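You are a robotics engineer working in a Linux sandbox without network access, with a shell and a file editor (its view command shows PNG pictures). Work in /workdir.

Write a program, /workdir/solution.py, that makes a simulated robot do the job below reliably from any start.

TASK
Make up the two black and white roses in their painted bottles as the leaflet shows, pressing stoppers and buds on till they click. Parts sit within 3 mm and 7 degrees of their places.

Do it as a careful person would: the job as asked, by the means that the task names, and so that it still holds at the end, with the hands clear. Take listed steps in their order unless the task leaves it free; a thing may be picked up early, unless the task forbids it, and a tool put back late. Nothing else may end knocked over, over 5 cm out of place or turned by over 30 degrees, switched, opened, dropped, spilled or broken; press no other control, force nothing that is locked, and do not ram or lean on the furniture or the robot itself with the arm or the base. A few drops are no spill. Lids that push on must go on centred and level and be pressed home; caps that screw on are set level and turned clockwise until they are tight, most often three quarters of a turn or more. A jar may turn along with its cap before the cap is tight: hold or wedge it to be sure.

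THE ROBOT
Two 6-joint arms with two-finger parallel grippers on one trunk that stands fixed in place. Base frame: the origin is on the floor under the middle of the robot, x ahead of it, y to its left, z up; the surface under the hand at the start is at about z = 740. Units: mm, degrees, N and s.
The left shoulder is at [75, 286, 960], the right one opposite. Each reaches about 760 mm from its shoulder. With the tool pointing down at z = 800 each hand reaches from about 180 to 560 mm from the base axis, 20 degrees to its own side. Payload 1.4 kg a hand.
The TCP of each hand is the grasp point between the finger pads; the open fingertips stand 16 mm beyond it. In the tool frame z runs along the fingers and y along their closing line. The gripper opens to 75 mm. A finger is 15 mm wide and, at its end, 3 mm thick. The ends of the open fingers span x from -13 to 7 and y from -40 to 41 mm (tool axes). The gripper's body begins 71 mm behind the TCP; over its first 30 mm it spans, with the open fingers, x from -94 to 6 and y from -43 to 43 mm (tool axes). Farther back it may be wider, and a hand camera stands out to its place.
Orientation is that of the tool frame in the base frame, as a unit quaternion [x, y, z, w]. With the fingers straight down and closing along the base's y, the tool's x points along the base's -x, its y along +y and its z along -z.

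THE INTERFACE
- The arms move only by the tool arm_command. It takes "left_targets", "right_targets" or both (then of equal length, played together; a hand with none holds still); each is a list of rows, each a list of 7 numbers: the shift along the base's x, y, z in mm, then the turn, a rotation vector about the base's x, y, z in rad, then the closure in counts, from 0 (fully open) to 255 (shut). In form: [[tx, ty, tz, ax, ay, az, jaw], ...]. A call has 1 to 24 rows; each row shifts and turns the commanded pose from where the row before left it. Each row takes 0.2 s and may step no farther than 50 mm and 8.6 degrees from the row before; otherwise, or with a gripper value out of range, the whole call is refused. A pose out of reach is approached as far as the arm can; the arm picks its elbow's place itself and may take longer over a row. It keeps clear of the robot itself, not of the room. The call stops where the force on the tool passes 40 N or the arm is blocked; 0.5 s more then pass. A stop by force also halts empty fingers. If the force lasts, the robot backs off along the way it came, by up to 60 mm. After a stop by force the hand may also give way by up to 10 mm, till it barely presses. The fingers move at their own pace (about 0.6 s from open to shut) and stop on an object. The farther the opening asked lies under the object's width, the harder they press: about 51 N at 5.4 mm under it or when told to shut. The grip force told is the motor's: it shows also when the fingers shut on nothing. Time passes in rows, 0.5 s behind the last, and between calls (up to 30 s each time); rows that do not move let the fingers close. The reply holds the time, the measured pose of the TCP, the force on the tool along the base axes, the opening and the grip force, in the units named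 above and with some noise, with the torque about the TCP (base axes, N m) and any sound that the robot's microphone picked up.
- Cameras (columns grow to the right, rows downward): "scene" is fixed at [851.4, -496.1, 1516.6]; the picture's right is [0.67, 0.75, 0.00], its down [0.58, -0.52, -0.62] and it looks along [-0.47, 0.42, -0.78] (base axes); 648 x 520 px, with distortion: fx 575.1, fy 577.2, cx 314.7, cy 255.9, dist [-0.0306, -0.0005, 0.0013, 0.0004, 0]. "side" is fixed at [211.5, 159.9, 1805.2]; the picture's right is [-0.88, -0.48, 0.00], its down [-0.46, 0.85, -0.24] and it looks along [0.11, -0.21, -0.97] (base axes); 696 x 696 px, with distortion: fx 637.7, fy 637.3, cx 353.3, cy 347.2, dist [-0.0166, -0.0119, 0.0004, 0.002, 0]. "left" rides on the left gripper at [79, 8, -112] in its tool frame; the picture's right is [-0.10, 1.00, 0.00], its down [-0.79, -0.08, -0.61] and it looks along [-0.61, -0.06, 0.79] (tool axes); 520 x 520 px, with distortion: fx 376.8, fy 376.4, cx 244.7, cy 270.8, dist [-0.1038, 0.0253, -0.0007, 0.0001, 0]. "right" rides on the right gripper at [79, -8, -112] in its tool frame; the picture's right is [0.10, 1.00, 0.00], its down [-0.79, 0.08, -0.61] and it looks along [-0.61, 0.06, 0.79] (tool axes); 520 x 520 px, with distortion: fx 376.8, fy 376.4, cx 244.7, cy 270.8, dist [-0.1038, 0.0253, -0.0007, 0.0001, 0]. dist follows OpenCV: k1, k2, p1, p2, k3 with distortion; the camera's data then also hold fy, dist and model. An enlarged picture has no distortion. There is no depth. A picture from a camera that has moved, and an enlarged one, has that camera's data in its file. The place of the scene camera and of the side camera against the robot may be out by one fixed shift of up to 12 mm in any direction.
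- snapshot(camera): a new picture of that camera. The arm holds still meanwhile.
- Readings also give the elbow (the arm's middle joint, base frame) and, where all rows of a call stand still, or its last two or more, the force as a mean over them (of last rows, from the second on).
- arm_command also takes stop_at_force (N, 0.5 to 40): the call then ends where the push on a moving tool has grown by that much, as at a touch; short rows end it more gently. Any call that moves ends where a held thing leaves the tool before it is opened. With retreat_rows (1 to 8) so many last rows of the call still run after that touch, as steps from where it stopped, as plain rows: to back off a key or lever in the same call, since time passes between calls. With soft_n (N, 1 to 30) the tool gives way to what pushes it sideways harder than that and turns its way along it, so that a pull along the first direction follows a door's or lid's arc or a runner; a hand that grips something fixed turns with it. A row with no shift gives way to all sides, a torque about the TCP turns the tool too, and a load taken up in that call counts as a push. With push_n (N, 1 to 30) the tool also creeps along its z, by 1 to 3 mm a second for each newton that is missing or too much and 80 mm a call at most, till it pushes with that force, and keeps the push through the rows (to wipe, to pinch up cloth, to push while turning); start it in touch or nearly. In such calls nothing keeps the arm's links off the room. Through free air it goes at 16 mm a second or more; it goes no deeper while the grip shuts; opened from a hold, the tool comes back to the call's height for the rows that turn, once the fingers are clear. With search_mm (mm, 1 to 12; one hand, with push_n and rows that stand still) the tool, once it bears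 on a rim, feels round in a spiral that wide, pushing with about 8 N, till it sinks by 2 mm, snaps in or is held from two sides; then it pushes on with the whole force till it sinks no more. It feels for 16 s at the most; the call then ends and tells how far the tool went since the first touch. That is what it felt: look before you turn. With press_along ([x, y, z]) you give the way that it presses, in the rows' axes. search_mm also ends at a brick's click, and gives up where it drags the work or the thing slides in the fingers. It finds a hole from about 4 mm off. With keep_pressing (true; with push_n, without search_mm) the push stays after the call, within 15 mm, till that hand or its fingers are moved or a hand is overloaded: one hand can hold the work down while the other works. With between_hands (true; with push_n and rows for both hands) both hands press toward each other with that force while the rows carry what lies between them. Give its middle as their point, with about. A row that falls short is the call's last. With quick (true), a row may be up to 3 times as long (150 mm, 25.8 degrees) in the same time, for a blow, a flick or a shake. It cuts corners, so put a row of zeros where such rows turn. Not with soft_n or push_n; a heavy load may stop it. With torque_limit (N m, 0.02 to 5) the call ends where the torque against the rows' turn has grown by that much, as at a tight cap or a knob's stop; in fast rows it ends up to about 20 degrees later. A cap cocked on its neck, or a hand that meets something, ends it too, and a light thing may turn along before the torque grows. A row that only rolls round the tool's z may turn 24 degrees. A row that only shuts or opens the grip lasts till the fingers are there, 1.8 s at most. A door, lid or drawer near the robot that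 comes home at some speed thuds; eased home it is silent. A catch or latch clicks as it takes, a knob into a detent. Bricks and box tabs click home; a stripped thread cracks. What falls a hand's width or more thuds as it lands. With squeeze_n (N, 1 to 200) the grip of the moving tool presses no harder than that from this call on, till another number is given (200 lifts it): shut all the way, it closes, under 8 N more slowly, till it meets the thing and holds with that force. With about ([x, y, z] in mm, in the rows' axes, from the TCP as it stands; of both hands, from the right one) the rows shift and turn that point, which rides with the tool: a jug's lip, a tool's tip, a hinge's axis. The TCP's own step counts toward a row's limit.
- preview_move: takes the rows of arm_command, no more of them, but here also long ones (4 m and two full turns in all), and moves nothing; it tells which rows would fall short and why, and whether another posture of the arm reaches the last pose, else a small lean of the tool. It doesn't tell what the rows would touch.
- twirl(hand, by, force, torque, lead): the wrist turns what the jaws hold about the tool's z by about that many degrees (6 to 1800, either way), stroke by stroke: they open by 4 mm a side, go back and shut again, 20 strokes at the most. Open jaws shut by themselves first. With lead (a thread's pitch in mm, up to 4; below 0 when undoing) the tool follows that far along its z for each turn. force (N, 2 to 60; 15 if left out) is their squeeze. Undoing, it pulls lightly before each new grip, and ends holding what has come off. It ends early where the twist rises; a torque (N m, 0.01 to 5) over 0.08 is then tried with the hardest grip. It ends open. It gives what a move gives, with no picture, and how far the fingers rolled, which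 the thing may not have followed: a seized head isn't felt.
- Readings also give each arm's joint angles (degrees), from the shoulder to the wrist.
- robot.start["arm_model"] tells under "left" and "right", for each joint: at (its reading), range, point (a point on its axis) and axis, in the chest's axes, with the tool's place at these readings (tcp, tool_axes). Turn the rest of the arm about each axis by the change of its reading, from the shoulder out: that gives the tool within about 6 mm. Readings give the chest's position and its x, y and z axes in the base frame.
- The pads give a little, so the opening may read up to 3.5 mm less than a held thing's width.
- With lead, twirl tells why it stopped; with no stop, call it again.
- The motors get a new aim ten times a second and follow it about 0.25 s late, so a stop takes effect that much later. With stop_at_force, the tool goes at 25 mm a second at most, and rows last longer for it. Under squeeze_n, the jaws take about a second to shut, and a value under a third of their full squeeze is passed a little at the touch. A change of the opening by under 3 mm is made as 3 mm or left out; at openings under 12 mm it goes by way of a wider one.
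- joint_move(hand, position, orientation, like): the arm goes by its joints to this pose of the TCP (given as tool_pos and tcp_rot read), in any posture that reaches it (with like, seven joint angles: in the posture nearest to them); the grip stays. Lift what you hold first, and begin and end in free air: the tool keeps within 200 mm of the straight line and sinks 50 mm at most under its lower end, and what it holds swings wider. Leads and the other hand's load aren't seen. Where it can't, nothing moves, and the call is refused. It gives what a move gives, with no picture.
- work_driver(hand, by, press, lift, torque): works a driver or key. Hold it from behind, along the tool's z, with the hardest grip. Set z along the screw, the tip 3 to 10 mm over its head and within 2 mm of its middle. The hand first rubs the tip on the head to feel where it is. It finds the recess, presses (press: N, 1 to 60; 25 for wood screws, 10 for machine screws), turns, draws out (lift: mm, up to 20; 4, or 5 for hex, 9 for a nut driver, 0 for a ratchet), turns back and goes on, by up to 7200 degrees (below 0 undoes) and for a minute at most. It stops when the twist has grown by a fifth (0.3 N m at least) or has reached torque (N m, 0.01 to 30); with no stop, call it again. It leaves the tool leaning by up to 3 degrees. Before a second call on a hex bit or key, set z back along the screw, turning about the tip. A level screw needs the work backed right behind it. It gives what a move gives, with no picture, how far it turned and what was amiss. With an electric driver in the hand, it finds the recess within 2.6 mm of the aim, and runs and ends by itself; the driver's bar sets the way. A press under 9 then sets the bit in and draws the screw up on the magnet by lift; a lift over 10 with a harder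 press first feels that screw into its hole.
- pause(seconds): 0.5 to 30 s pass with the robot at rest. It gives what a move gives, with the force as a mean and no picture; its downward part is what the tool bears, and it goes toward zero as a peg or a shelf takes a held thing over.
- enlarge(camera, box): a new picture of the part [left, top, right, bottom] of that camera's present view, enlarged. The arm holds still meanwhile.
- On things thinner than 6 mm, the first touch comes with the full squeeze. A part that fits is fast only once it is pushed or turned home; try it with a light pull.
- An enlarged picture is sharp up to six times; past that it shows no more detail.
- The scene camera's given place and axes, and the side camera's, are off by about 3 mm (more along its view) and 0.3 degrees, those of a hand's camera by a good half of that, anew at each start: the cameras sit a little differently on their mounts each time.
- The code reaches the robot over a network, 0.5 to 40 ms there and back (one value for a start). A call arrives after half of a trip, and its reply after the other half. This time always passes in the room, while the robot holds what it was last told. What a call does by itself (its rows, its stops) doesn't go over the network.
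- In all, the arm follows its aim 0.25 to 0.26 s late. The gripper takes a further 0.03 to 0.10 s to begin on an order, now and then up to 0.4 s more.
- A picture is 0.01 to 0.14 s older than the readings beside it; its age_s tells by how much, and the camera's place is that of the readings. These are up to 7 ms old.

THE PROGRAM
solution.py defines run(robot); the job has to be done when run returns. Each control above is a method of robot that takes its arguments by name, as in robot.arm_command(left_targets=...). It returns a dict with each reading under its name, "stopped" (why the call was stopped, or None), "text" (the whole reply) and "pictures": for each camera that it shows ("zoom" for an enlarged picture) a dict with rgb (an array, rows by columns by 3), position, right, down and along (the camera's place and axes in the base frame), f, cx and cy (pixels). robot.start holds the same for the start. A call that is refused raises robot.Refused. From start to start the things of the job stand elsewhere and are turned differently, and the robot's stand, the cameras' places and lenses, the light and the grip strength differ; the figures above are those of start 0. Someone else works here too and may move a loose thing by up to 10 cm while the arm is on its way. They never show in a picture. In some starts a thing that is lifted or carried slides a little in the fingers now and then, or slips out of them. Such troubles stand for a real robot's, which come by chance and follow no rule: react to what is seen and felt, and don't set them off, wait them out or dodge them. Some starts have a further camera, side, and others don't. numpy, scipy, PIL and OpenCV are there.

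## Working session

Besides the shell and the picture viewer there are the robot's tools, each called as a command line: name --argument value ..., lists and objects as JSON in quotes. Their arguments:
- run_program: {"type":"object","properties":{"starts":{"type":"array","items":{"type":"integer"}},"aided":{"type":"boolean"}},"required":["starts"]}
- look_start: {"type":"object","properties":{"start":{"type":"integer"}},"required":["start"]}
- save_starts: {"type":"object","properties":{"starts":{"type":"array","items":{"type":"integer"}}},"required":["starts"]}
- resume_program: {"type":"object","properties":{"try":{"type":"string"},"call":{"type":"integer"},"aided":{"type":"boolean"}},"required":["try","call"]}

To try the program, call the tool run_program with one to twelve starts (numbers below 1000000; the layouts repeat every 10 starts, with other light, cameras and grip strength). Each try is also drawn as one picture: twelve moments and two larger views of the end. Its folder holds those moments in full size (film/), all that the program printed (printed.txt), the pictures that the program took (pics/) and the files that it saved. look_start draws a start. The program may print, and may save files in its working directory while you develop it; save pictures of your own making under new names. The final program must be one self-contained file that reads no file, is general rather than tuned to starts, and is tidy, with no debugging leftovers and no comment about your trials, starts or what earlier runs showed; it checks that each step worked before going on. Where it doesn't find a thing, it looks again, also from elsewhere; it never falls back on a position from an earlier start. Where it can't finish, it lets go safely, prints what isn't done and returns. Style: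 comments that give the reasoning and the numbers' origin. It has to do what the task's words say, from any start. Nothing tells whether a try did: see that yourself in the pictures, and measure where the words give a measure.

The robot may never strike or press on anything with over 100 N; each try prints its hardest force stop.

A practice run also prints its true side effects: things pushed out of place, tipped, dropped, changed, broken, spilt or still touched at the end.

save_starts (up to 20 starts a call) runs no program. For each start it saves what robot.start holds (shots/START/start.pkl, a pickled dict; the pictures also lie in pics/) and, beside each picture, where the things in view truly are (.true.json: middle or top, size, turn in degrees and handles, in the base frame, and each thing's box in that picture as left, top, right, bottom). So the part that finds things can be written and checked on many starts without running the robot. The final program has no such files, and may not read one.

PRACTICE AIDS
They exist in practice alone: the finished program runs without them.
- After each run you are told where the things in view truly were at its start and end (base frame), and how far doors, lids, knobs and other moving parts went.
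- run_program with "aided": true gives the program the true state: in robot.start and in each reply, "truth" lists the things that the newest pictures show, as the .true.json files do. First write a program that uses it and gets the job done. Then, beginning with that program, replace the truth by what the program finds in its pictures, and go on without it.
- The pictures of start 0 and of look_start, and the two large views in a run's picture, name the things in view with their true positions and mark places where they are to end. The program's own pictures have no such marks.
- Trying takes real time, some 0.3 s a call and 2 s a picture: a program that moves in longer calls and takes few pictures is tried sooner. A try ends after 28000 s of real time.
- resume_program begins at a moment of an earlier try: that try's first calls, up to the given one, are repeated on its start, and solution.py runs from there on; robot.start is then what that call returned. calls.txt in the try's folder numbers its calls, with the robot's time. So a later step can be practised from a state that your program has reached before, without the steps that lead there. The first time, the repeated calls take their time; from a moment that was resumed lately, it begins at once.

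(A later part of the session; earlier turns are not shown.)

```bash
cd /workdir && for s in 44 41; do echo == $s; cut -c1-250 runs/023_start$s/log.txt | grep -v "in holder" | head -42; done
```

```text
== 44
  80  137.7 base  at=[437.2,-60.0,748.9] support=[0.72,0.45] 
  80  137.7 leaflet  n=163.0 foot=[678.3,-81.5,740.0] span=[-181.2,205.7] normal=[-86.8,2.4,49.6] 
  80  137.7 survey  
  80  137.7 attempt black name plate 
  84  176.0 inspect black name plate support=[0.75] moved=[1.1,-0.0,0.6] tilt=0.1 #1
  84  176.0 plan black name plate arm=right pitch=-25.5 width=50.0 opening=66.0 drop=0.5 cost=8.7 goal=[404.2,-59.6,761.8] tilt=0.1 
  86  180.1 approach black name plate support=0.85 seen=[0.48] moved=[0.6,0.4,0.0,0.2,-0.5,0.2] #2
  89  185.7 at grasp  miss=[0.5,0.4,-0.4,-0.0,-0.3,0.6] 
  90  189.0 shut  gap=49.1 grip=16.0 
  92  191.5 grip black name plate support=[0.83,0.83] seen=[0.58] moved=[-0.8,0.0,0.2,-0.1,0.3,0.0] gap=49.1 #3
  96  199.7 measure black name plate support=[0.79,0.78,0.73,0.65] seen=[0.58,0.25,0.32,0.56] moved=[-0.5,-0.2,-0.0,-0.4,-0.2,-0.4] host=[1.5,0.7,-0.1,0.0,-0.1,0.0] off=[-2.7,-0.6,11.9,-0.4,0.3,-0.3] #4
 112  218.7 settled  ok=False miss=[-0.4,-0.5,-0.7,0.0,-0.3,-0.1] 
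 114  218.7 measure black name plate support=[0.79,0.65,0.58,0.56] seen=[0.61,0.27,0.32,0.46] moved=[-2.1,0.4,-1.5,0.0,0.1,-0.0] host=[-2.3,-0.3,-1.7,0.0,0.0,0.0] off=[1.4,1.9,3.4,0.0,0.3,0.0] #5
 123  229.1 settled  ok=True miss=[-0.2,0.0,0.1,0.5,-0.4,-0.3] 
 125  229.1 measure black name plate support=[0.77,0.63,0.62,0.59] seen=[0.62,0.28,0.33,0.44] moved=[-0.7,0.0,-0.2,-0.1,-0.1,-0.2] host=[-1.0,1.2,0.0,-0.0,-0.0,0.0] off=[1.4,-0.5,2.1,-0.6,0.4,0.1] #6
 129  233.8 settled  ok=True miss=[0.0,0.1,0.2,0.3,-0.5,0.0] 
 131  233.8 measure black name plate support=[0.78,0.59,0.65,0.55] seen=[0.62,0.28,0.34,0.45] moved=[-0.5,0.3,-0.3,0.1,0.0,0.1] host=[-0.3,-0.6,-0.4,-0.0,0.0,-0.0] off=[0.7,1.5,2.4,-0.2,0.5,0.1] #7
 139  243.0 settled  ok=True miss=[-0.2,-0.0,-0.2,0.5,-0.4,-0.0] 
 141  243.0 measure black name plate support=[0.77,0.59,0.58,0.58] seen=[0.63,0.29,0.34,0.46] moved=[-0.6,0.0,-0.2,-0.1,0.1,-0.1] host=[-0.6,1.1,0.2,0.0,-0.0,0.1] off=[1.2,-0.3,2.3,-0.6,0.5,-0.2] #8
 147  250.0 settled  ok=True miss=[0.1,0.0,0.1,0.4,-0.6,0.1] 
 149  250.0 measure black name plate support=[0.77,0.6,0.57,0.59] seen=[0.63,0.29,0.34,0.46] moved=[0.0,0.1,0.2,-0.0,-0.1,-0.1] host=[-0.4,0.6,0.1,0.0,-0.0,-0.0] off=[1.2,0.2,2.5,-0.4,0.5,-0.2] #9
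 152  253.5 settled  ok=True miss=[-0.2,-0.2,-0.2,0.3,-0.6,0.0] 
 155  255.0 measure black name plate support=[0.79,0.28,0.17,0.62] seen=[0.6,0.25,0.32,0.57] moved=[3.4,-0.5,1.0,0.3,-0.2,0.4] host=[-0.2,1.6,0.4,0.0,0.0,-0.1] off=[4.3,-2.1,10.4,0.5,-0.3,0.4] #10
 163  264.7 settled  ok=True miss=[-0.0,0.1,0.7,0.4,0.1,-0.1] 
 165  264.7 measure black name plate support=[0.73,0.32,0.57,0.51] seen=[0.44,0.15,0.34,0.4] moved=[-0.2,0.1,-2.2,-0.1,0.6,-0.3] host=[-0.4,1.3,0.8,0.0,0.1,0.0] off=[1.1,-0.4,-1.2,-0.6,0.4,-0.2] #11
 170  271.3 settled  ok=True miss=[0.0,0.1,0.2,0.2,-0.4,0.1] 
 172  271.3 measure black name plate support=[0.75,0.34,0.24,0.5] seen=[0.6,0.24,0.31,0.44] moved=[0.4,0.3,1.8,1.2,-0.8,2.1] host=[-0.1,0.2,-0.2,0.0,-0.0,0.0] off=[1.3,0.8,4.3,1.0,-0.4,2.0] #12
 184  286.7 settled  ok=True miss=[-0.2,0.0,0.1,-0.6,0.8,-0.1] 
 186  286.7 measure black name plate support=[0.74,0.27,0.56,0.37] seen=[0.44,0.15,0.33,0.41] moved=[-0.6,-0.2,-0.6,-0.4,0.6,-0.5] host=[-0.2,0.5,2.4,0.0,0.1,-0.0] off=[0.6,0.1,-0.7,0.2,-0.3,-0.4] #13
 195  298.7 settled  ok=True miss=[0.1,-0.0,0.2,-0.4,0.5,0.4] 
 197  298.7 measure black name plate support=[0.77,0.23,0.53,0.42] seen=[0.6,0.25,0.24,0.44] moved=[0.2,-0.1,0.9,-0.3,-0.5,-0.8] host=[-0.3,-0.4,1.0,0.0,-0.0,0.1] off=[1.3,1.2,2.2,0.1,-0.9,-1.2] #14
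 200  302.6 settled  ok=True miss=[0.1,-0.1,0.0,0.2,0.7,-0.2] 
 202  302.6 measure black name plate support=[0.77,0.31,0.52,0.41] seen=[0.6,0.24,0.26,0.42] moved=[-0.1,0.1,0.4,0.5,-0.2,0.8] host=[0.0,-0.1,1.2,0.0,-0.1,-0.1] off=[0.7,1.0,1.8,0.2,-0.9,1.1] #15
 207  309.3 settled  ok=True miss=[0.2,-0.1,0.6,-0.3,0.9,-0.2] 
 210  310.8 measure black name plate support=[0.77,0.25,0.49,0.42] seen=[0.6,0.25,0.28,0.53] moved=[-0.1,-0.3,0.4,-0.1,-0.2,-0.2] host=[-0.1,0.3,0.9,-0.0,0.0,0.0] off=[1.2,1.1,8.7,0.1,-0.3,-0.2] #16
 218  320.9 settled  ok=True miss=[0.2,0.3,0.5,0.4,-0.2,0.1] 
 220  320.9 measure black name plate support=[0.77,0.17,0.58,0.41] seen=[0.59,0.24,0.32,0.43] moved=[0.4,-0.0,0.2,-0.2,0.1,-0.4] host=[-0.0,-0.7,0.2,-0.0,0.1,0.0] off=[1.0,1.1,1.9,-0.6,0.2,-0.5] #17
 228  331.3 settled  ok=True miss=[0.2,0.1,0.3,0.9,-0.3,0.2] 
 230  331.3 measure black name plate support=[0.78,0.15,0.55,0.38] seen=[0.58,0.24,0.34,0.43] moved=[0.5,0.0,-0.1,-0.1,-0.1,-0.0] host=[-0.1,-0.3,-0.1,-0.0,0.0,0.0] off=[1.3,1.0,2.1,-0.9,0.2,-0.2] #18
 232  333.7 settled  ok=True miss=[0.1,0.2,0.3,1.0,-0.3,0.3] 
 234  333.7 measure black name plate support=[0.78,0.16,0.57,0.41] seen=[0.59,0.24,0.34,0.42] moved=[0.3,-0.0,-0.3,-0.2,0.1,-0.3] host=[-0.0,-0.1,-0.1,-0.0,0.1,0.0] off=[1.0,0.7,2.0,-1.1,0.3,-0.5] #19
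 235  336.1 dipped  force=[-3.1,-3.7,2.7] off=[-1.3,-1.0,-4.7,-1.8,1.0,-0.5] 
== 41
  80  139.4 base  at=[428.4,-5.7,748.9] support=[0.71,0.46] 
  80  139.4 leaflet  n=152.0 foot=[662.7,-67.8,740.0] span=[-179.2,207.2] normal=[-86.0,-11.0,49.8] 
  80  139.4 survey  
  80  139.4 attempt black name plate 
  84  180.2 inspect black name plate support=[0.78] moved=[1.2,-0.5,0.7] tilt=0.3 #1
  84  180.2 plan black name plate arm=right pitch=-43.6 width=50.0 opening=57.0 drop=0.5 cost=46.2 goal=[395.4,-5.6,761.8] tilt=0.1 
  87  190.9 approach black name plate support=0.8 seen=[0.44] moved=[-0.4,0.3,-0.4,-0.2,-1.1,-0.0] #2
  97  204.9 at grasp  miss=[0.1,-0.1,0.5,0.5,0.9,0.2] 
  98  207.7 shut  gap=49.5 grip=16.5 
 100  210.2 grip black name plate support=[0.88,0.88] seen=[0.54] moved=[-0.2,0.1,0.5,-0.4,4.4,-0.4] gap=49.5 #3
 104  218.0 measure black name plate support=[0.87,0.72,0.68,0.7] seen=[0.55,0.21,0.48,0.55] moved=[-1.2,-0.1,0.7,-0.1,-2.1,-0.4] host=[0.1,-0.3,0.1,-0.1,0.1,0.3] off=[-1.9,0.9,14.9,-0.1,-2.1,-0.5] #4
 115  232.1 settled  ok=True miss=[-0.2,-0.2,-0.7,0.0,0.2,0.3] 
 117  232.1 measure black name plate support=[0.81,0.44,0.63,0.63] seen=[0.56,0.23,0.39,0.37] moved=[-2.8,0.1,-1.8,0.1,4.1,0.2] host=[-1.4,0.9,-0.4,0.1,0.1,-0.1] off=[-0.6,0.3,1.7,-0.0,3.8,-0.1] #5
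 123  240.5 settled  ok=True miss=[-0.0,0.2,0.2,0.6,0.2,0.2] 
 125  240.5 measure black name plate support=[0.88,0.75,0.62,0.67] seen=[0.56,0.21,0.38,0.39] moved=[1.0,-0.0,0.9,-0.0,-3.2,0.2] host=[-0.7,0.0,-0.5,-0.0,0.1,-0.0] off=[2.3,0.6,3.7,-0.5,-3.6,0.0] #6
 137  255.9 settled  ok=True miss=[-0.0,0.1,-0.2,0.5,0.6,0.1] 
 139  255.9 measure black name plate support=[0.86,0.66,0.6,0.64] seen=[0.57,0.23,0.39,0.38] moved=[-0.1,0.1,-0.8,0.2,-0.7,1.3] host=[-0.9,1.0,-0.0,0.0,0.1,-0.0] off=[1.4,-0.1,1.9,-0.3,-1.4,1.2] #7
 154  275.7 settled  ok=False miss=[0.1,-0.4,0.4,0.2,0.4,0.3] 
 156  275.7 measure black name plate support=[0.71,0.52,0.6,0.66] seen=[0.57,0.24,0.38,0.3] moved=[-1.9,-0.1,-0.4,-0.1,2.9,-0.5] host=[-0.6,0.5,-0.3,0.0,0.1,-0.0] off=[-0.8,0.7,2.0,-0.3,2.4,-0.7] #8
 163  285.7 settled  ok=True miss=[-0.5,-0.2,-1.0,0.5,0.1,0.3] 
 165  285.7 measure black name plate support=[0.88,0.62,0.61,0.62] seen=[0.59,0.24,0.4,0.37] moved=[0.5,0.2,-0.5,0.1,-2.2,0.7] host=[-0.3,0.0,-0.1,0.0,0.1,0.1] off=[1.9,1.4,3.0,-0.4,-2.4,0.4] #9
 180  303.5 settled  ok=False miss=[0.5,0.5,0.9,-0.4,1.1,0.2] 
 183  305.0 measure black name plate support=[0.77,0.65,0.6,0.68] seen=[0.58,0.21,0.44,0.47] moved=[0.2,0.0,-0.1,0.2,0.2,3.0] host=[-0.3,0.8,0.1,0.0,0.1,-0.0] off=[0.8,-0.5,10.0,0.2,-0.1,2.9] #10
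 193  319.2 settled  ok=True miss=[-0.1,0.0,-0.4,-0.3,0.0,0.2] 
 195  319.2 measure black name plate support=[0.74,0.62,0.56,0.58] seen=[0.57,0.25,0.39,0.35] moved=[2.0,-0.1,-0.0,0.1,-0.3,1.8] host=[-0.1,0.2,0.1,0.0,0.0,-0.0] off=[2.8,0.6,2.7,0.4,-0.3,1.7] #11
 206  332.4 settled  ok=True miss=[-0.1,-0.0,-0.7,0.4,0.3,0.2] 
 208  332.4 measure black name plate support=[0.7,0.62,0.55,0.53] seen=[0.58,0.25,0.39,0.36] moved=[-0.1,-0.0,-0.3,0.1,0.7,1.7] host=[-0.1,1.0,0.4,0.1,0.0,-0.0] off=[0.7,-0.1,2.5,-0.3,0.3,1.5] #12
 217  343.1 settled  ok=True miss=[0.2,0.0,0.0,-0.7,-0.0,-0.0] 
 219  343.1 measure black name plate support=[0.7,0.63,0.55,0.57] seen=[0.57,0.25,0.39,0.36] moved=[1.5,-0.1,0.4,0.1,-0.6,1.4] host=[-0.2,-0.2,-0.3,0.0,0.0,0.1] off=[2.2,1.0,3.2,0.9,-0.6,1.4] #13
 226  351.8 settled  ok=True miss=[0.2,0.2,0.3,-0.2,0.5,0.1] 
 228  351.8 measure black name plate support=[0.77,0.51,0.5,0.56] seen=[0.59,0.25,0.3,0.33] moved=[-0.9,0.0,-0.8,0.2,2.5,1.9] host=[-0.1,1.7,0.9,0.0,0.0,-0.0] off=[-0.5,-1.0,0.5,0.4,2.0,1.8] #14
 236  362.5 settled  ok=True miss=[0.2,0.1,0.9,0.1,0.5,-0.1] 
 238  362.5 measure black name plate support=[0.66,0.58,0.54,0.54] seen=[0.59,0.25,0.37,0.34] moved=[0.3,-0.1,0.7,-0.2,-1.5,-0.1] host=[-0.1,-0.0,-0.2,0.0,0.0,-0.1] off=[0.9,0.8,2.5,-0.3,-2.0,0.0] #15
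 239  364.9 dipped  force=[-1.7,-4.0,3.3] off=[-0.4,-0.7,-2.1,-0.8,-1.7,0.1] 
 241  364.9 measure black name plate support=[0.87,0.64,0.41,0.6] seen=[0.42,0.13,0.27,0.28] moved=[-0.2,0.1,0.4,0.0,0.7,-0.6] host=[-0.0,-0.8,-0.4,0.0,-0.0,0.0] off=[-0.6,0.2,-1.3,-0.8,-0.9,-0.6] #16
 244  366.8 measure black name plate support=[0.69,0.53,0.52,0.67] seen=[0.6,0.27,0.44,0.46] moved=[-1.1,0.0,-0.7,-0.1,-0.7,0.2] host=[-0.1,0.6,0.2,0.0,0.0,-0.0] off=[-1.0,1.6,10.1,0.3,-1.0,0.3] #17
 257  382.7 settled  ok=True miss=[0.1,-0.3,-0.2,0.1,0.8,0.2] 
 259  382.7 measure black name plate support=[0.68,0.59,0.52,0.56] seen=[0.61,0.25,0.39,0.34] moved=[1.4,-0.1,0.1,-0.0,-1.1,0.8] host=[-0.0,0.3,0.1,0.0,0.0,0.0] off=[1.9,0.9,2.7,-0.2,-1.8,0.6] #18
 267  392.7 settled  ok=True miss=[0.1,-0.2,-0.3,0.5,0.5,-0.0] 
 269  392.7 measure black name plate support=[0.67,0.56,0.52,0.54] seen=[0.62,0.25,0.39,0.34] moved=[1.0,-0.2,-0.0,0.1,-0.2,1.1] host=[0.0,0.8,0.4,0.0,-0.0,0.0] off=[1.6,0.1,2.4,-0.4,-0.7,1.1] #19
 273  397.7 settled  ok=True miss=[0.2,0.4,1.0,-0.4,0.6,-0.1] 
 275  397.7 measure black name plate support=[0.6,0.55,0.51,0.54] seen=[0.63,0.26,0.29,0.34] moved=[-0.1,0.2,0.0,0.3,0.2,1.4] host=[0.2,0.2,0.0,-0.0,-0.0,0.1] off=[0.1,0.6,1.5,0.7,-0.3,1.4] #20
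```

```bash
cd /workdir && cut -c1-250 runs/023_start49/log.txt | grep -v "in holder\|settled" | tail -n +26; cat tmp/ov.py; cat src/g_fit.py
```

```text
 152  287.2 measure pink bottle support=[0.69,0.76,0.77,0.76] seen=[0.42,0.46,0.28,0.32] moved=[-1.1,-0.4,-1.2,-0.1,0.3,0.2] host=[-0.9,-0.5,-0.6,-0.0,0.1,-0.0] off=[0.3,-0.9,2.8,-0.1,1.1,-0.0] #13
 153  289.5 dipped  force=[-2.0,2.9,-0.2] off=[-1.8,0.8,-3.8,0.4,1.6,0.0] 
 155  289.5 measure pink bottle support=[0.64,0.75,0.71,0.68] seen=[0.24,0.27,0.13,0.34] moved=[-0.1,-0.0,0.0,-0.0,0.0,-0.1] host=[-0.1,-0.1,-0.1,-0.0,0.1,-0.1] off=[-1.9,0.8,-3.7,0.4,1.6,-0.0] #14
 156  291.6 down  force=[0.7,0.3,2.3] off=[-1.4,0.3,3.2,0.5,0.2,-0.3] click=False 
 161  300.0 check pink bottle support=[0.66,0.65,0.75,0.78] seen=[0.47,0.31,0.46,0.38] off=[-1.0,-0.1,0.1,-0.2,0.0,-0.0] host=[0.8,0.4,1.2,0.0,-0.0,0.3] tilt=0.2 #15
 161  300.0 attempt blue bottle 
 167  317.0 inspect blue bottle support=[0.68] moved=[0.7,-0.4,-0.5] tilt=0.1 #16
 167  317.0 plan blue bottle arm=right pitch=-25.8 width=45.4 opening=61.4 drop=0.5 cost=7.8 goal=[481.5,-96.0,761.7] tilt=0.1 
 169  320.4 approach blue bottle support=0.66 seen=[0.61] moved=[0.6,0.2,-0.0,-0.5,0.5,-2.2] #17
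 175  329.2 at grasp  miss=[0.6,-0.1,-0.1,0.5,0.4,0.2] 
 176  331.7 shut  gap=43.2 grip=40.7 
 178  334.2 grip blue bottle support=[0.73,0.73] seen=[0.4] moved=[-2.1,-0.0,0.7,-0.1,-2.4,0.5] gap=43.2 #18
 179  336.8 cut short  why=stopped in row 5 (right hand): the held thing left the tool; the commanded pose is now the measured one force=[-0.9,0.2,-0.2] 
 180  337.5 TROUBLE  what=the blue bottle slipped out of the fingers 
 180  337.5 attempt blue bottle 
 243  456.7 base  at=[472.5,-44.5,748.2] support=[0.57,0.41] 
 243  456.7 survey  missing=[] 
 248  489.6 inspect blue bottle support=[0.67] moved=[0.1,-0.5,0.3] tilt=0.3 #19
 248  489.6 plan blue bottle arm=right pitch=-24.7 width=45.4 opening=61.4 drop=0.5 cost=7.5 goal=[481.6,-96.4,760.2] tilt=0.1 
 250  495.4 approach blue bottle support=0.68 seen=[0.62] moved=[1.3,1.5,0.1,-0.1,0.3,0.1] #20
 253  500.8 at grasp  miss=[0.6,0.7,0.8,-0.5,-0.2,-0.1] 
 254  503.5 shut  gap=44.0 grip=40.0 
 256  506.0 grip blue bottle support=[0.77,0.77] seen=[0.31] moved=[-0.2,-0.1,-0.3,-0.1,-0.0,-0.4] gap=44.0 #21
 262  519.4 measure blue bottle support=[0.72,0.73,0.76,0.64] seen=[0.47,0.36,0.28,0.21] moved=[-2.5,0.3,2.5,-0.5,-0.2,0.8] host=[-1.3,0.8,2.5,-0.0,-0.0,-0.1] off=[-5.5,-0.8,11.0,-0.2,0.8,-0.0] #22
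 269  525.9 measure blue bottle support=[0.76,0.72,0.77,0.64] seen=[0.46,0.38,0.25,0.2] moved=[0.5,-0.4,0.5,-0.1,-0.3,0.0] host=[0.6,-0.9,0.3,-0.0,-0.0,-0.0] off=[1.0,0.9,2.9,-0.1,-0.6,-0.0] #23
 270  528.2 dipped  force=[-1.5,-0.9,1.0] off=[-1.3,-0.4,-3.6,-0.5,0.1,-0.0] 
 272  528.2 measure blue bottle support=[0.66,0.67,0.69,0.56] seen=[0.22,0.2,0.18,0.2] moved=[0.5,-0.2,0.4,0.2,-0.1,0.1] host=[0.1,-0.3,0.1,-0.0,-0.0,-0.0] off=[-0.9,-0.3,-3.4,-0.3,0.1,-0.0] #24
 273  530.3 down  force=[1.7,1.6,7.8] off=[0.1,-0.2,11.4,-0.2,-0.1,0.2] click=False 
 278  538.1 check blue bottle support=[0.2,0.2,0.71,0.65] seen=[0.49,0.27,0.34,0.32] off=[0.1,-1.9,6.8,-1.9,0.3,-0.0] host=[1.2,-0.1,-2.6,-0.0,-0.0,0.3] tilt=1.9 #25
 278  538.1 TROUBLE  what=the blue bottle is not where it should be 
 278  538.1 attempt blue bottle 
 341  652.0 base  at=[472.9,-45.7,748.5] support=[0.56,0.4] 
 341  652.0 survey  missing=[] 
 345  678.8 inspect blue bottle support=[0.63] moved=[0.8,-0.7,0.3] tilt=15.9 #26
 345  678.8 plan blue bottle arm=right pitch=-22.8 width=45.4 opening=61.4 drop=0.5 cost=6.5 goal=[481.6,-97.5,760.6] tilt=0.2 
 347  684.6 approach blue bottle support=0.68 seen=[0.48] moved=[-0.1,2.4,-0.0,1.2,0.5,0.5] #27
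 351  691.6 at grasp  miss=[0.5,-0.2,0.0,0.2,0.2,-0.2] 
 352  694.1 shut  gap=43.6 grip=39.8 
 354  696.0 grip blue bottle support=[0.65,0.65] seen=[0.51] moved=[-2.3,0.0,1.2,-0.4,-2.0,-0.6] gap=43.6 #28
 358  705.2 measure blue bottle support=[0.75,0.71,0.73,0.66] seen=[0.43,0.31,0.35,0.13] moved=[-2.9,-1.3,3.8,-0.2,0.3,-0.7] host=[-1.2,-0.2,2.3,0.0,0.0,0.1] off=[-5.1,-2.9,11.3,-0.2,1.3,-0.0] #29
 366  713.3 measure blue bottle support=[0.73,0.72,0.76,0.65] seen=[0.47,0.31,0.26,0.14] moved=[1.2,0.0,0.6,0.2,-0.0,-0.3] host=[0.4,-0.5,1.4,-0.0,0.0,0.2] off=[1.4,0.8,2.3,0.3,0.4,0.0] #30
 367  715.5 dipped  force=[-4.5,-2.4,0.7] off=[-0.9,-0.5,-6.7,-0.2,1.2,-0.0] 
 369  715.5 measure blue bottle support=[0.66,0.82,0.59,0.66] seen=[0.14,0.13,0.23,0.1] moved=[0.9,0.2,-0.0,0.2,-0.2,-0.1] host=[-0.1,-0.4,0.2,-0.0,0.0,-0.0] off=[0.1,0.1,-7.0,-0.0,1.0,-0.0] #31
 370  717.4 down  force=[3.4,1.6,0.0] off=[0.5,0.4,2.1,-0.1,0.1,0.1] click=False 
 375  724.7 check blue bottle support=[0.6,0.63,0.74,0.58] seen=[0.46,0.31,0.46,0.27] off=[-0.7,-0.4,0.1,0.1,0.1,-0.0] host=[1.2,1.2,-2.8,0.0,0.1,-0.1] tilt=0.1 #32
 375  724.7 attempt black stopper stem 
 380  737.0 inspect black stopper stem support=[0.8] moved=[-0.2,-0.7,-1.2] tilt=0.2 #33
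 380  737.0 plan black stopper stem arm=left pitch=-44.2 width=25.2 opening=41.2 drop=0.5 cost=21.9 goal=[478.5,7.2,862.9] tilt=0.2 
 383  745.2 approach black stopper stem support=0.69 seen=[0.42] moved=[1.5,0.5,0.6,0.7,-0.7,0.1] #34
 394  763.0 at grasp  miss=[3.7,-0.9,0.9,-0.3,-2.5,-1.3] 
 395  765.9 shut  gap=22.8 grip=27.6 
 397  768.4 grip black stopper stem support=[0.53,0.53] seen=[0.34] moved=[-3.5,0.1,0.5,0.2,-2.2,-0.3] gap=23.0 #35
 397  768.4 replan  drop=0.5 cost=0.6 goal=[478.5,7.2,862.9] slid=[-6.9,-0.5,2.1,2.2,-4.1,-0.5] 
 402  779.5 measure black stopper stem support=[0.43,0.23,0.5,0.6] seen=[0.24,0.15,0.43,0.64] moved=[-1.7,2.2,0.3,0.7,0.7,0.1] host=[-1.4,-0.7,1.1,-0.5,0.6,0.0] off=[1.0,3.3,12.5,1.8,0.4,-0.0] #36
 410  787.6 measure black stopper stem support=[0.45,0.37,0.56,0.61] seen=[0.23,0.15,0.31,0.49] moved=[-0.9,0.7,1.1,1.2,1.4,0.1] host=[2.8,0.3,0.4,0.2,-0.7,-0.0] off=[-2.3,0.1,2.7,1.2,2.7,-0.0] #37
 419  797.0 measure black stopper stem support=[0.5,0.42,0.55,0.66] seen=[0.23,0.13,0.32,0.31] moved=[0.8,-0.6,1.4,-0.1,-0.1,-0.0] host=[1.8,-0.6,1.4,0.0,-0.3,-0.0] off=[0.4,-0.1,3.4,0.2,0.7,-0.0] #38
 420  799.2 dipped  force=[-5.5,3.1,-0.7] off=[-1.5,0.9,-9.4,1.0,1.9,-0.1] 
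 422  799.2 measure black stopper stem support=[0.46,0.67,0.53,0.68] seen=[0.18,0.07,0.32,0.35] moved=[0.5,-0.0,-0.5,0.0,-0.5,-0.1] host=[0.4,0.4,0.8,0.1,-0.3,-0.0] off=[-0.6,0.7,-10.7,0.9,1.7,0.0] #39
 422  799.2 down  force=[-5.5,3.1,-0.7] off=[-0.8,0.8,1.3,0.9,1.7,0.0] click=False 
 427  806.8 check black stopper stem support=[0.66,0.67,0.77,0.71] seen=[0.48,0.49,0.25,0.27] off=[-0.1,0.0,-1.9,-0.1,0.1,-0.0] host=[-2.3,-0.0,-1.1,0.3,0.6,-0.0] tilt=0.2 #40
 427  806.8 TROUBLE  what=no hand reaches the black stopper stem to press it 
 427  806.8 attempt black stopper stem 
 434  827.2 inspect black stopper stem support=[0.72] moved=[-1.2,-0.9,-1.9] tilt=0.1 #41
 434  827.2 plan black stopper stem arm=right pitch=-44.2 width=25.2 opening=41.2 drop=0.5 cost=10.9 goal=[479.6,6.5,865.6] tilt=0.2 
 438  838.1 approach black stopper stem support=0.65 seen=[0.48] moved=[1.8,1.0,0.4,0.5,-1.1,-0.3] #42
 446  850.3 at grasp  miss=[-0.4,-0.1,0.6,0.2,0.5,-0.3] 
 447  853.0 shut  gap=23.6 grip=30.8 
 449  855.1 grip black stopper stem support=[0.54,0.54] seen=[0.35] moved=[-1.1,-0.3,-0.7,0.4,1.0,-0.1] gap=23.6 #43
 453  863.4 measure black stopper stem support=[0.46,0.13,0.59,0.61] seen=[0.24,0.15,0.62,0.4] moved=[2.5,1.3,0.9,0.6,-0.9,-0.0] host=[-2.0,2.4,-0.7,1.0,-0.3,-0.0] off=[5.8,2.4,18.3,-0.4,-0.9,-0.0] #44
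 461  871.9 measure black stopper stem support=[0.37,0.3,0.6,0.61] seen=[0.24,0.19,0.49,0.29] moved=[0.9,1.6,-0.2,1.5,-0.8,-0.0] host=[1.7,-1.2,0.1,0.0,0.3,0.0] off=[-1.5,2.9,1.9,1.2,-0.6,-0.0] #45
 467  877.1 measure black stopper stem support=[0.45,0.38,0.6,0.59] seen=[0.23,0.17,0.49,0.33] moved=[0.9,1.7,2.0,1.3,-0.2,0.1] host=[0.4,1.2,-0.3,0.1,-0.3,-0.0] off=[1.8,0.6,4.0,1.9,-1.0,-0.0] #46
 476  886.5 measure black stopper stem support=[0.46,0.37,0.62,0.59] seen=[0.24,0.2,0.31,0.3] moved=[0.6,0.7,-1.3,0.4,-0.2,-0.1] host=[0.7,0.4,1.1,-0.2,-0.1,0.0] off=[0.6,-0.1,0.5,1.2,0.1,0.0] #47
 477  888.8 dipped  force=[-2.1,-1.8,2.9] off=[0.7,-0.5,-1.5,1.0,0.3,-0.1] 
 479  888.8 measure black stopper stem support=[0.49,0.38,0.27,0.59] seen=[0.21,0.16,0.45,0.3] moved=[-0.4,-0.2,0.6,0.1,0.0,-0.1] host=[0.6,-0.4,0.1,-0.2,-0.1,-0.0] off=[-0.0,-0.6,-1.0,1.2,0.4,0.0] #48
 482  890.8 measure black stopper stem support=[0.42,0.36,0.43,0.54] seen=[0.24,0.19,0.39,0.41] moved=[-0.2,-0.6,0.7,-1.2,1.2,0.1] host=[-0.2,-0.2,-0.0,-0.0,0.2,-0.0] off=[-1.7,-0.6,8.1,-1.3,0.9,0.0] #49
 490  899.1 measure black stopper stem support=[0.42,0.39,0.53,0.59] seen=[0.24,0.19,0.48,0.31] moved=[0.4,0.4,1.2,0.3,-0.0,0.0] host=[0.7,0.1,0.6,-0.0,-0.1,0.0] off=[0.5,0.8,3.5,-0.3,0.3,0.0] #50
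 491  901.4 dipped  force=[-6.5,-3.9,2.2] off=[0.5,0.8,0.1,-0.5,0.6,0.0] 
 493  901.4 measure black stopper stem support=[0.45,0.42,0.56,0.62] seen=[0.24,0.18,0.45,0.3] moved=[0.1,-0.8,-0.1,-0.9,0.1,0.0] host=[0.6,0.3,0.1,0.1,-0.1,-0.0] off=[0.2,-0.1,-0.0,-1.4,0.8,-0.0] #51
 496  903.3 measure black stopper stem support=[0.46,0.34,0.42,0.54] seen=[0.24,0.18,0.63,0.41] moved=[0.8,1.2,-0.1,1.5,-1.1,-0.0] host=[0.6,0.1,0.0,0.3,-0.3,0.0] off=[1.7,1.4,12.0,1.2,-0.8,0.0] #52
 505  912.3 measure black stopper stem support=[0.43,0.38,0.33,0.6] seen=[0.24,0.19,0.31,0.31] moved=[0.2,0.2,-0.1,0.3,-0.3,0.0] host=[-0.0,1.2,0.9,0.1,-0.0,-0.0] off=[1.0,-0.6,0.8,0.4,0.1,0.0] #53
 511  917.6 measure black stopper stem support=[0.43,0.34,0.3,0.63] seen=[0.24,0.2,0.47,0.31] moved=[0.5,0.6,-0.6,0.6,-0.6,-0.0] host=[0.6,-0.3,0.3,-0.2,-0.1,0.0] off=[-0.1,0.8,0.9,1.2,-0.2,0.0] #54
 512  919.9 dipped  force=[-4.6,-2.6,1.4] off=[0.0,0.4,-1.9,1.0,0.0,-0.0] 
 514  919.9 measure black stopper stem support=[0.51,0.27,0.19,0.6] seen=[0.21,0.15,0.44,0.46] moved=[-1.1,-0.7,-0.7,-1.0,1.3,0.0] host=[0.3,-0.5,0.1,-0.3,-0.1,-0.0] off=[-1.3,-0.3,-2.7,0.4,1.4,0.0] #55
 515  921.8 down  force=[1.4,0.1,4.7] off=[5.0,5.0,11.0,1.1,-1.2,0.4] click=False 
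 520  928.0 check black stopper stem support=[0.09,0.08,0.67,0.62] seen=[0.43,0.48,0.26,0.29] off=[-0.8,0.2,-0.3,-0.5,1.9,0.0] host=[-4.6,-2.9,-1.5,-0.4,0.9,0.0] tilt=1.8 #56
520 TROUBLE {'what': 'the black stopper stem is not where it should be'}
import sys,glob,cv2,numpy as np
# ov.py start n1 n2 ... [sSIZE] : contact sheet of overlays
a=sys.argv[1:];size=400
if a[-1][0]=='s': size=int(a.pop()[1:])
d=a[0] if '/' in a[0] else sorted(glob.glob(f'/workdir/runs/*_start{a[0]}'))[-1];ims=[]
for n in a[1:]:
    im=cv2.imread(f'{d}/ov/{int(n):03d}.jpg')
    for i in range(0,im.shape[1],520):
        t=cv2.resize(im[:,i:i+520],(size,size),interpolation=cv2.INTER_AREA);cv2.putText(t,n,(4,18),0,.6,(0,255,255),2);ims.append(t)
c=min(len(ims),1600//size//2*2)
while len(ims)%c: ims.append(ims[0]*0)
cv2.imwrite('/workdir/tmp/a.png',np.vstack([np.hstack(ims[i:i+c]) for i in range(0,len(ims),c)]))


# --------------------------------------------------------------------------------------
# Fitting a known shape to the edges in calibrated pictures.
# --------------------------------------------------------------------------------------

class Shape:
    """A triangle mesh. Each loft is an array (rings, points, 3) that closes on itself both ways.
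    Loops are further edges, drawn on its faces."""

    def __init__(self, *lofts, loops=()):
        self.lines = np.concatenate([np.zeros((2, 0, 3))] + [[loop, np.roll(loop, 1, 0)] for loop in loops], 1)
        self.vertices = np.vstack([loft.reshape(-1, 3) for loft in lofts])
        faces, first = [], 0
        for loft in lofts:
            a = first + np.arange(loft[..., 0].size).reshape(loft.shape[:2])
            b, d = np.roll(a, -1, 1), np.roll(a, -1, 0)
            c = np.roll(b, -1, 0)
            faces += [np.stack(corners, -1).reshape(-1, 3) for corners in ((a, b, c), (a, c, d))]
            first += a.size
        self.faces = np.vstack(faces)
        self.triangles = self.vertices[self.faces]
        a, b, c = self.triangles.transpose(1, 0, 2)
        normals = np.cross(b - a, c - a)
        self.areas, self.normals = norm(normals) / 2, unit(normals)
        self.offsets = (self.normals * a).sum(1)
        pairs = np.sort(self.faces[:, [0, 1, 1, 2, 2, 0]].reshape(-1, 2), 1)
        order = np.lexsort(pairs.T)
        ends, sides = pairs[order][::2], (order // 3).reshape(-1, 2)
        real = (self.areas[sides] > 0.02).any(1) & (norm(self.vertices[ends[:, 0]] - self.vertices[ends[:, 1]]) > 0.1)
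        self.ends, self.sides = ends[real], sides[real]
        self.sharp = angle(*self.normals[self.sides.T]) > 50
        self.middle = (self.vertices.min(0) + self.vertices.max(0)) / 2
        self.radius = norm(self.vertices - self.middle).max()

    def hides(self, eye, points):
        """Which points lie behind a face, by more than the model's own roughness."""
        a, b, c = (self.triangles[(self.normals @ eye > self.offsets + 0.5) & (self.areas > 0.02)] - eye).transpose(1, 0, 2)
        duals = np.array([np.cross(b, c), np.cross(c, a), np.cross(a, b)]) / (a * np.cross(b, c)).sum(1)[:, None]
        rays = points - eye
        shares = (rays - 0.8 * unit(rays)).astype(np.float32) @ duals.transpose(0, 2, 1).astype(np.float32)
        return ((shares.min(0) > 0) & (shares.sum(0) > 1)).any(1)


class Body:
    """A shape at a pose. tint is the colour of its surface, if it has only one."""

    def __init__(self, shape, T, tint=None):
        self.shape, self.T, self.tint = shape, T, tint

    @property
    def middle(self):
        return carry(self.T, self.shape.middle)

    def hides(self, eye, points):
        hidden = np.zeros(len(points), bool)
        rays = unit(points - eye)
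        near = norm(np.cross(rays, self.middle - eye)) < self.shape.radius
        if near.any():
            hidden[near] = self.shape.hides(carry(inv(self.T), eye), carry(inv(self.T), points[near]))
        return hidden

    def outline(self, view, others=(), count=300):
        """Points spread over the edges that the view shows of it, and the edges' directions there."""
        shape = self.shape
        eye = carry(inv(self.T), view.eye)
        one, two = (shape.normals @ eye > shape.offsets)[shape.sides.T]
        start, end = np.concatenate([shape.vertices[shape.ends[(one != two) | (one & shape.sharp)].T], shape.lines], 1)
        along = start + np.linspace(0, 1, 7)[:, None, None] * (end - start)
        in_view = view.inside(view.project(carry(self.T, along))[0]).any(0)
        lengths = norm(np.cross(end - start, unit(start - eye))) * (in_view + 1e-6)
        marks = (np.arange(count) + 0.5) / count * lengths.sum()
        edge = np.searchsorted(np.cumsum(lengths), marks)
        left = (np.cumsum(lengths)[edge] - marks) / lengths[edge]
        points = carry(self.T, end[edge] - left[:, None] * (end - start)[edge])
        ways = unit(end - start)[edge] @ self.T[:3, :3].T
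        pixels, depth = view.project(points)
        keep = np.flatnonzero(view.inside(pixels, 4) & (depth > 20))
        for thing in (self, *others):
            keep = keep[~thing.hides(view.eye, points[keep])]
        for solid in view.screens:
            keep = keep[~solid.hides(view.eye, points[keep], 0.7)]
        return points[keep], ways[keep]


def nearby_edges(view, points, ways, reach, colour):
    """For each point: the way across its edge as the view sees it, the distances (mm) that way to
    the few best edges in the picture, their strengths (0 to 1), and the size of a pixel. An edge
    that has the colour on neither side is probably part of the background, and counts less."""
    pixels, depth = view.project(points)
    across = unit(np.cross(ways, points - view.eye))
    normals = view.project(points + 0.1 * across)[0] - pixels
    tangents = unit(view.project(points + 0.1 * ways)[0] - pixels)
    normals -= (normals * tangents).sum(1)[:, None] * tangents
    pixel, normals = 0.1 / norm(normals), unit(normals)
    span = int(np.clip(reach / np.median(pixel), 5, 90))
    spots = pixels[:, None] + np.arange(-span, span + 1)[:, None] * normals[:, None]
    xx, xy, yy = np.moveaxis(sample(view.slopes, spots), -1, 0) * view.inside(spots)
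    nx, ny = normals.T[..., None].astype(np.float32)
    power = np.maximum(nx * nx * xx + 2 * nx * ny * xy + ny * ny * yy, 0)
    before, here, after = (np.sqrt(power[:, cut]) for cut in (slice(-2), slice(1, -1), slice(2, None)))
    peak = (here > before) & (here >= after) & (here > 0.6) & (power > 0.8 * (xx + yy))[:, 1:-1]
    where = np.arange(1 - span, span) + (after - before) / np.maximum(4 * here - 2 * before - 2 * after, 1e-6)
    strength = np.where(peak, here ** 2 / (1 + here ** 2), 0)
    if colour:
        mask, aside = view.mask(colour, 35).astype(np.float32), ((1.7 + 0.3 / pixel)[:, None] * normals)[:, None]
        strength *= 0.25 + 0.75 * np.maximum(sample(mask, spots + aside), sample(mask, spots - aside))[:, 1:-1]
    best = np.argsort(-strength * (1 - 0.3 * np.abs(np.linspace(-1, 1, 2 * span - 1))), 1)[:, :5]
    return (across, np.take_along_axis(where, best, 1).clip(-span, span) * pixel[:, None],
            np.take_along_axis(strength, best, 1), pixel)


def fit(bodies, views, spreads, others=(), reach=4.0, starts=20, rounds=3):
    """Move the bodies till their edges lie on those in the views.

    spreads: for each body, how far off it may be (6 x 6 covariance of a nudge about its middle).
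    Each view may also be off sideways by its own doubt; the bodies share that, so they are found
    more exactly against each other than against the room. Leaves on each body its support (the
    share of its outline that met an edge, less the share that would by chance), and for each view
    that share (supports) and how much of the outline was in it (seen).
    """
    rng = np.random.default_rng(0)
    pairs = list(itertools.product(range(len(bodies)), range(len(views))))
    # The unknowns: a nudge for each body, a slip for each view, and a depth for each pair of them.
    slips = 6 * len(bodies)
    depths = slips + 2 * len(views)
    spread = block_diag(*spreads, *[view.doubt ** 2 * np.eye(2) for view in views], np.eye(len(pairs)))
    moved = np.zeros(len(spread))
    for body in bodies:
        body.support, body.supports, body.seen = 0.0, np.zeros(len(views)), np.zeros(len(views))
    for count in range(rounds):
        rows = []
        for n, (b, v) in enumerate(pairs):
            body, view = bodies[b], views[v]
            points, ways = body.outline(view, [*others, *(other for other in bodies if other is not body)])
            if len(points) < 8:
                continue
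            # Apparent size says little of distance: 0.1 mm in the model is 3% of the stem's radius.
            sight = points.mean(0) - view.eye
            girth = np.sqrt(np.linalg.eigvalsh(np.cov(np.cross(points, unit(sight)).T))[1])
            spread[depths + n, depths + n] = 1 + (0.12 * norm(sight) / max(girth, 3)) ** 2
            axes, own = np.c_[view.T[:3, :2], unit(sight)], [slips + 2 * v, slips + 2 * v + 1, depths + n]
            across, where, strength, pixel = nearby_edges(view, points + axes @ moved[own], ways, reach, body.tint)
            note("slip", body, view, axes @ moved[own])
            A = np.zeros((len(points), len(spread)))
            A[:, 6 * b:6 * b + 6] = np.c_[across, np.radians(np.cross(points - body.middle, across))]
            A[:, own] = across @ axes
            fine = np.hypot(0.55 * pixel, 0.1 + 0.002 * body.shape.radius)
            rows.append((A, where, strength, fine, np.full(len(A), n), np.maximum(reach, 5 * pixel)))
        if not rows:
            return
        A, where, strength, fine, pair, span = map(np.concatenate, zip(*rows))
        firm, squares = np.linalg.inv(spread), (A[:, :, None] * A[:, None]).reshape(len(A), -1)
        # Several starts, scattered as far as the search reaches, each narrowing from its own width.
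        x = rng.multivariate_normal(0 * moved, spread, starts if count == 0 else 4)
        x *= np.minimum(1, 0.5 * reach / np.maximum((x @ A.T).std(1), 1e-6))[:, None]
        x[:2] = 0
        wide = np.r_[0.05, 0.5, rng.uniform(0.1, 0.4, len(x) - 2)][:, None] * reach
        for step in range(14):
            width = np.maximum(fine, wide * 0.75 ** step * (step < 12))
            off = where - (x @ A.T)[..., None]
            like = strength * np.exp(-0.5 * (off / width[..., None]) ** 2)
            total = like.sum(2)
            # Neighbouring points err alike, so some eight of them count as one measurement.
            weight = 1 / (0.15 + total) / width ** 2 / 8
            H = ((weight * total) @ squares).reshape(len(x), len(moved), -1) + firm
            pull = (weight * (like * off).sum(2)) @ A - (x + moved) @ firm
            x += np.linalg.solve(H, pull[..., None])[..., 0]
        best = np.argmax(np.log1p(total / 0.3).sum(1) / 8 - 0.5 * (((x + moved) @ firm) * (x + moved)).sum(1))
        moved += x[best]
        met = (strength * (np.abs(off[best]) < 2 * fine[:, None])).max(1) - np.minimum(strength.sum(1) * fine / span, 0.5)
        met, seen = (np.bincount(pair, weights, len(pairs)).reshape(len(bodies), -1) for weights in (met, None))
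        for b, body in enumerate(bodies):
            step = x[best, 6 * b:6 * b + 6]
            body.T = nudged(body.T, np.r_[step[:3] + (np.eye(3) - turn(step[3:])) @ (body.middle - body.T[:3, 3]), step[3:]])
            body.support, body.supports = met[b].sum() / max(seen[b].sum(), 40), met[b] / np.maximum(seen[b], 20)
            body.seen = seen[b] / 300
        reach = max(0.6 * reach, 2.0)


def loose(shift, tilt, spin=None, T=np.eye(4)):
    """A covariance of so many mm (one number, or one for each axis of T) and degrees."""
    sizes = np.r_[np.ones(3) * shift, np.ones(2) * tilt, tilt if spin is None else spin]
    axes = block_diag(T[:3, :3], T[:3, :3])
    return axes @ np.diag(sizes ** 2.0) @ axes.T
```

```bash
cd /workdir && python3 tmp/ov.py 44 4 5 10 19 s400 && cp tmp/a.png tmp/a1.png && python3 tmp/ov.py 41 4 5 6 8 s400 && cp tmp/a.png tmp/a2.png && python3 tmp/ov.py 46 43 48 49 50 s400 && cut -c1-250 runs/023_start44/log.txt | tail -n +46 | head -30;  cut -c1-250 runs/023_start41/log.txt | tail -n +70 | head -30
```

```text
 237  336.1 measure black name plate support=[0.75,0.44,0.64,0.39] seen=[0.42,0.11,0.23,0.34] moved=[-0.2,0.1,0.5,0.1,-0.8,0.3] host=[0.0,-0.1,-1.4,0.0,0.1,0.1] off=[-1.6,-0.8,-3.0,-1.7,0.1,-0.3] #20
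 238  338.4 down  force=[-0.3,0.8,11.2] off=[0.9,-0.5,10.6,-0.9,0.2,0.3] click=False 
 243  345.9 check black name plate support=[0.16,0.09,0.72,0.65] seen=[0.51,0.44,0.54,0.75] off=[-3.9,4.2,3.6,3.6,-1.4,3.4] host=[4.6,-3.0,-2.6,0.0,-0.2,-0.1] tilt=3.9 #21
 243  345.9 TROUBLE  what=the black name plate is not where it should be 
 244  348.9 attempt black name plate 
 308  466.6 base  at=[438.0,-60.3,749.0] support=[0.63,0.46] 
 308  466.6 in holder black name plate support=0.02 
 308  466.6 in holder black stopper stem support=0.58 
 308  466.6 in holder white stopper stem support=0.61 
 308  466.6 survey  missing=[] 
 313  499.4 inspect black name plate support=[0.74] moved=[0.2,-0.2,1.0] tilt=89.8 #22
 313  499.4 plan black name plate arm=right pitch=-88.8 width=50.0 opening=66.0 drop=None cost=51.4 goal=[376.0,-339.4,751.5] tilt=90.0 
 315  509.3 approach black name plate support=0.78 seen=[0.67] moved=[-0.2,0.2,0.2,0.3,1.0,0.0] #23
 318  514.9 at grasp  miss=[0.6,0.5,-0.3,0.4,-0.2,0.3] 
 319  518.2 shut  gap=49.1 grip=16.0 
 321  520.0 grip black name plate support=[0.68,0.68] seen=[0.58] moved=[0.1,0.2,0.3,-0.1,-0.9,0.3] gap=49.1 #24
 326  532.2 attempt black name plate 
 331  541.8 inspect black name plate support=[0.71] moved=[1.6,-0.2,-0.3] tilt=90.2 #25
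 331  541.8 plan black name plate arm=right pitch=-92.5 width=50.0 opening=66.0 drop=None cost=37.1 goal=[389.9,-322.5,751.5] tilt=90.0 
 333  550.9 approach black name plate support=0.69 seen=[0.67] moved=[-0.1,-0.6,0.1,0.2,0.5,-0.0] #26
 336  556.4 at grasp  miss=[-0.9,-0.2,0.5,0.3,0.4,-0.6] 
 337  559.8 shut  gap=49.1 grip=16.0 
 339  562.3 grip black name plate support=[0.66,0.66] seen=[0.58] moved=[-0.3,-0.1,0.3,-0.1,-0.4,-0.2] gap=49.1 #27
 345  574.4 attempt black name plate 
 349  582.3 inspect black name plate support=[0.83] moved=[-1.3,0.6,-0.6] tilt=89.9 #28
 349  582.3 plan black name plate arm=right pitch=-87.5 width=50.0 opening=57.0 drop=None cost=44.0 goal=[378.6,-347.5,751.5] tilt=90.0 
 351  591.8 approach black name plate support=0.74 seen=[0.66] moved=[-0.4,-0.5,0.2,0.5,0.6,-0.1] #29
 355  598.5 at grasp  miss=[0.6,-0.3,0.5,0.3,-0.1,0.6] 
 356  601.0 shut  gap=49.1 grip=16.5 
 358  603.5 grip black name plate support=[0.65,0.65] seen=[0.58] moved=[0.1,0.2,0.5,-0.2,-0.2,0.2] gap=49.1 #30
 431  611.0 base  at=[428.2,-6.8,749.3] support=[0.7,0.47] 
 431  611.0 in holder black name plate support=0.05 
 431  611.0 in holder black stopper stem support=0.66 
 431  611.0 in holder white stopper stem support=0.62 
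 431  611.0 survey  missing=[] 
 435  645.7 inspect black name plate support=[0.72] moved=[0.5,-0.6,0.1] tilt=85.3 #31
 435  645.7 plan black name plate arm=right pitch=93.5 width=50.0 opening=57.0 drop=None cost=69.4 goal=[392.9,-278.3,751.6] tilt=90.0 
 437  655.8 approach black name plate support=0.66 seen=[0.68] moved=[-0.3,0.4,-0.4,0.3,0.1,0.0] #32
 441  662.4 at grasp  miss=[0.5,0.1,0.1,0.5,-0.2,1.0] 
 442  664.9 shut  gap=49.5 grip=16.7 
 444  667.4 grip black name plate support=[0.56,0.56] seen=[0.57] moved=[-0.5,-0.1,0.6,0.5,-1.1,0.2] gap=49.5 #33
 452  683.0 attempt black name plate 
 456  692.2 inspect black name plate support=[0.83] moved=[-0.6,-0.4,-0.9] tilt=90.4 #34
 456  692.2 plan black name plate arm=right pitch=88.2 width=50.0 opening=66.0 drop=None cost=37.3 goal=[393.2,-275.3,751.6] tilt=90.0 
 458  701.1 approach black name plate support=0.7 seen=[0.69] moved=[0.2,0.4,-0.4,-0.5,0.5,0.1] #35
 463  709.3 at grasp  miss=[0.9,0.1,0.1,-0.1,0.2,-0.3] 
 464  712.6 shut  gap=49.1 grip=16.4 
 466  715.1 grip black name plate support=[0.64,0.64] seen=[0.58] moved=[-0.6,0.1,0.8,-0.1,-0.6,0.1] gap=49.1 #36
 475  730.0 attempt black name plate 
 479  739.0 inspect black name plate support=[0.84] moved=[0.7,-0.8,-1.3] tilt=89.9 #37
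 479  739.0 plan black name plate arm=right pitch=90.0 width=50.0 opening=66.0 drop=None cost=44.8 goal=[360.1,-40.0,751.4] tilt=90.0 
 481  748.3 approach black name plate support=0.69 seen=[0.69] moved=[-0.2,0.8,-0.2,-0.3,0.2,0.2] #38
 485  755.3 at grasp  miss=[0.0,-0.5,-0.2,-0.2,0.5,-0.2] 
 486  758.6 shut  gap=49.1 grip=16.2 
 488  761.1 grip black name plate support=[0.59,0.59] seen=[0.58] moved=[-1.0,0.1,0.2,0.2,-0.8,0.2] gap=49.1 #39
 494  773.0 attempt black name plate 
 498  780.6 inspect black name plate support=[0.69] moved=[-1.8,-1.1,-0.8] tilt=89.9 #40
 498  780.6 plan black name plate arm=left pitch=89.5 width=50.0 opening=66.0 drop=None cost=34.9 goal=[355.2,-15.8,751.3] tilt=90.0 
 501  802.1 approach black name plate support=0.68 seen=[0.68] moved=[0.6,0.7,-0.2,-0.1,0.4,0.2] #41
 504  807.1 at grasp  miss=[0.8,-0.2,-0.2,-0.4,0.8,0.7] 
```

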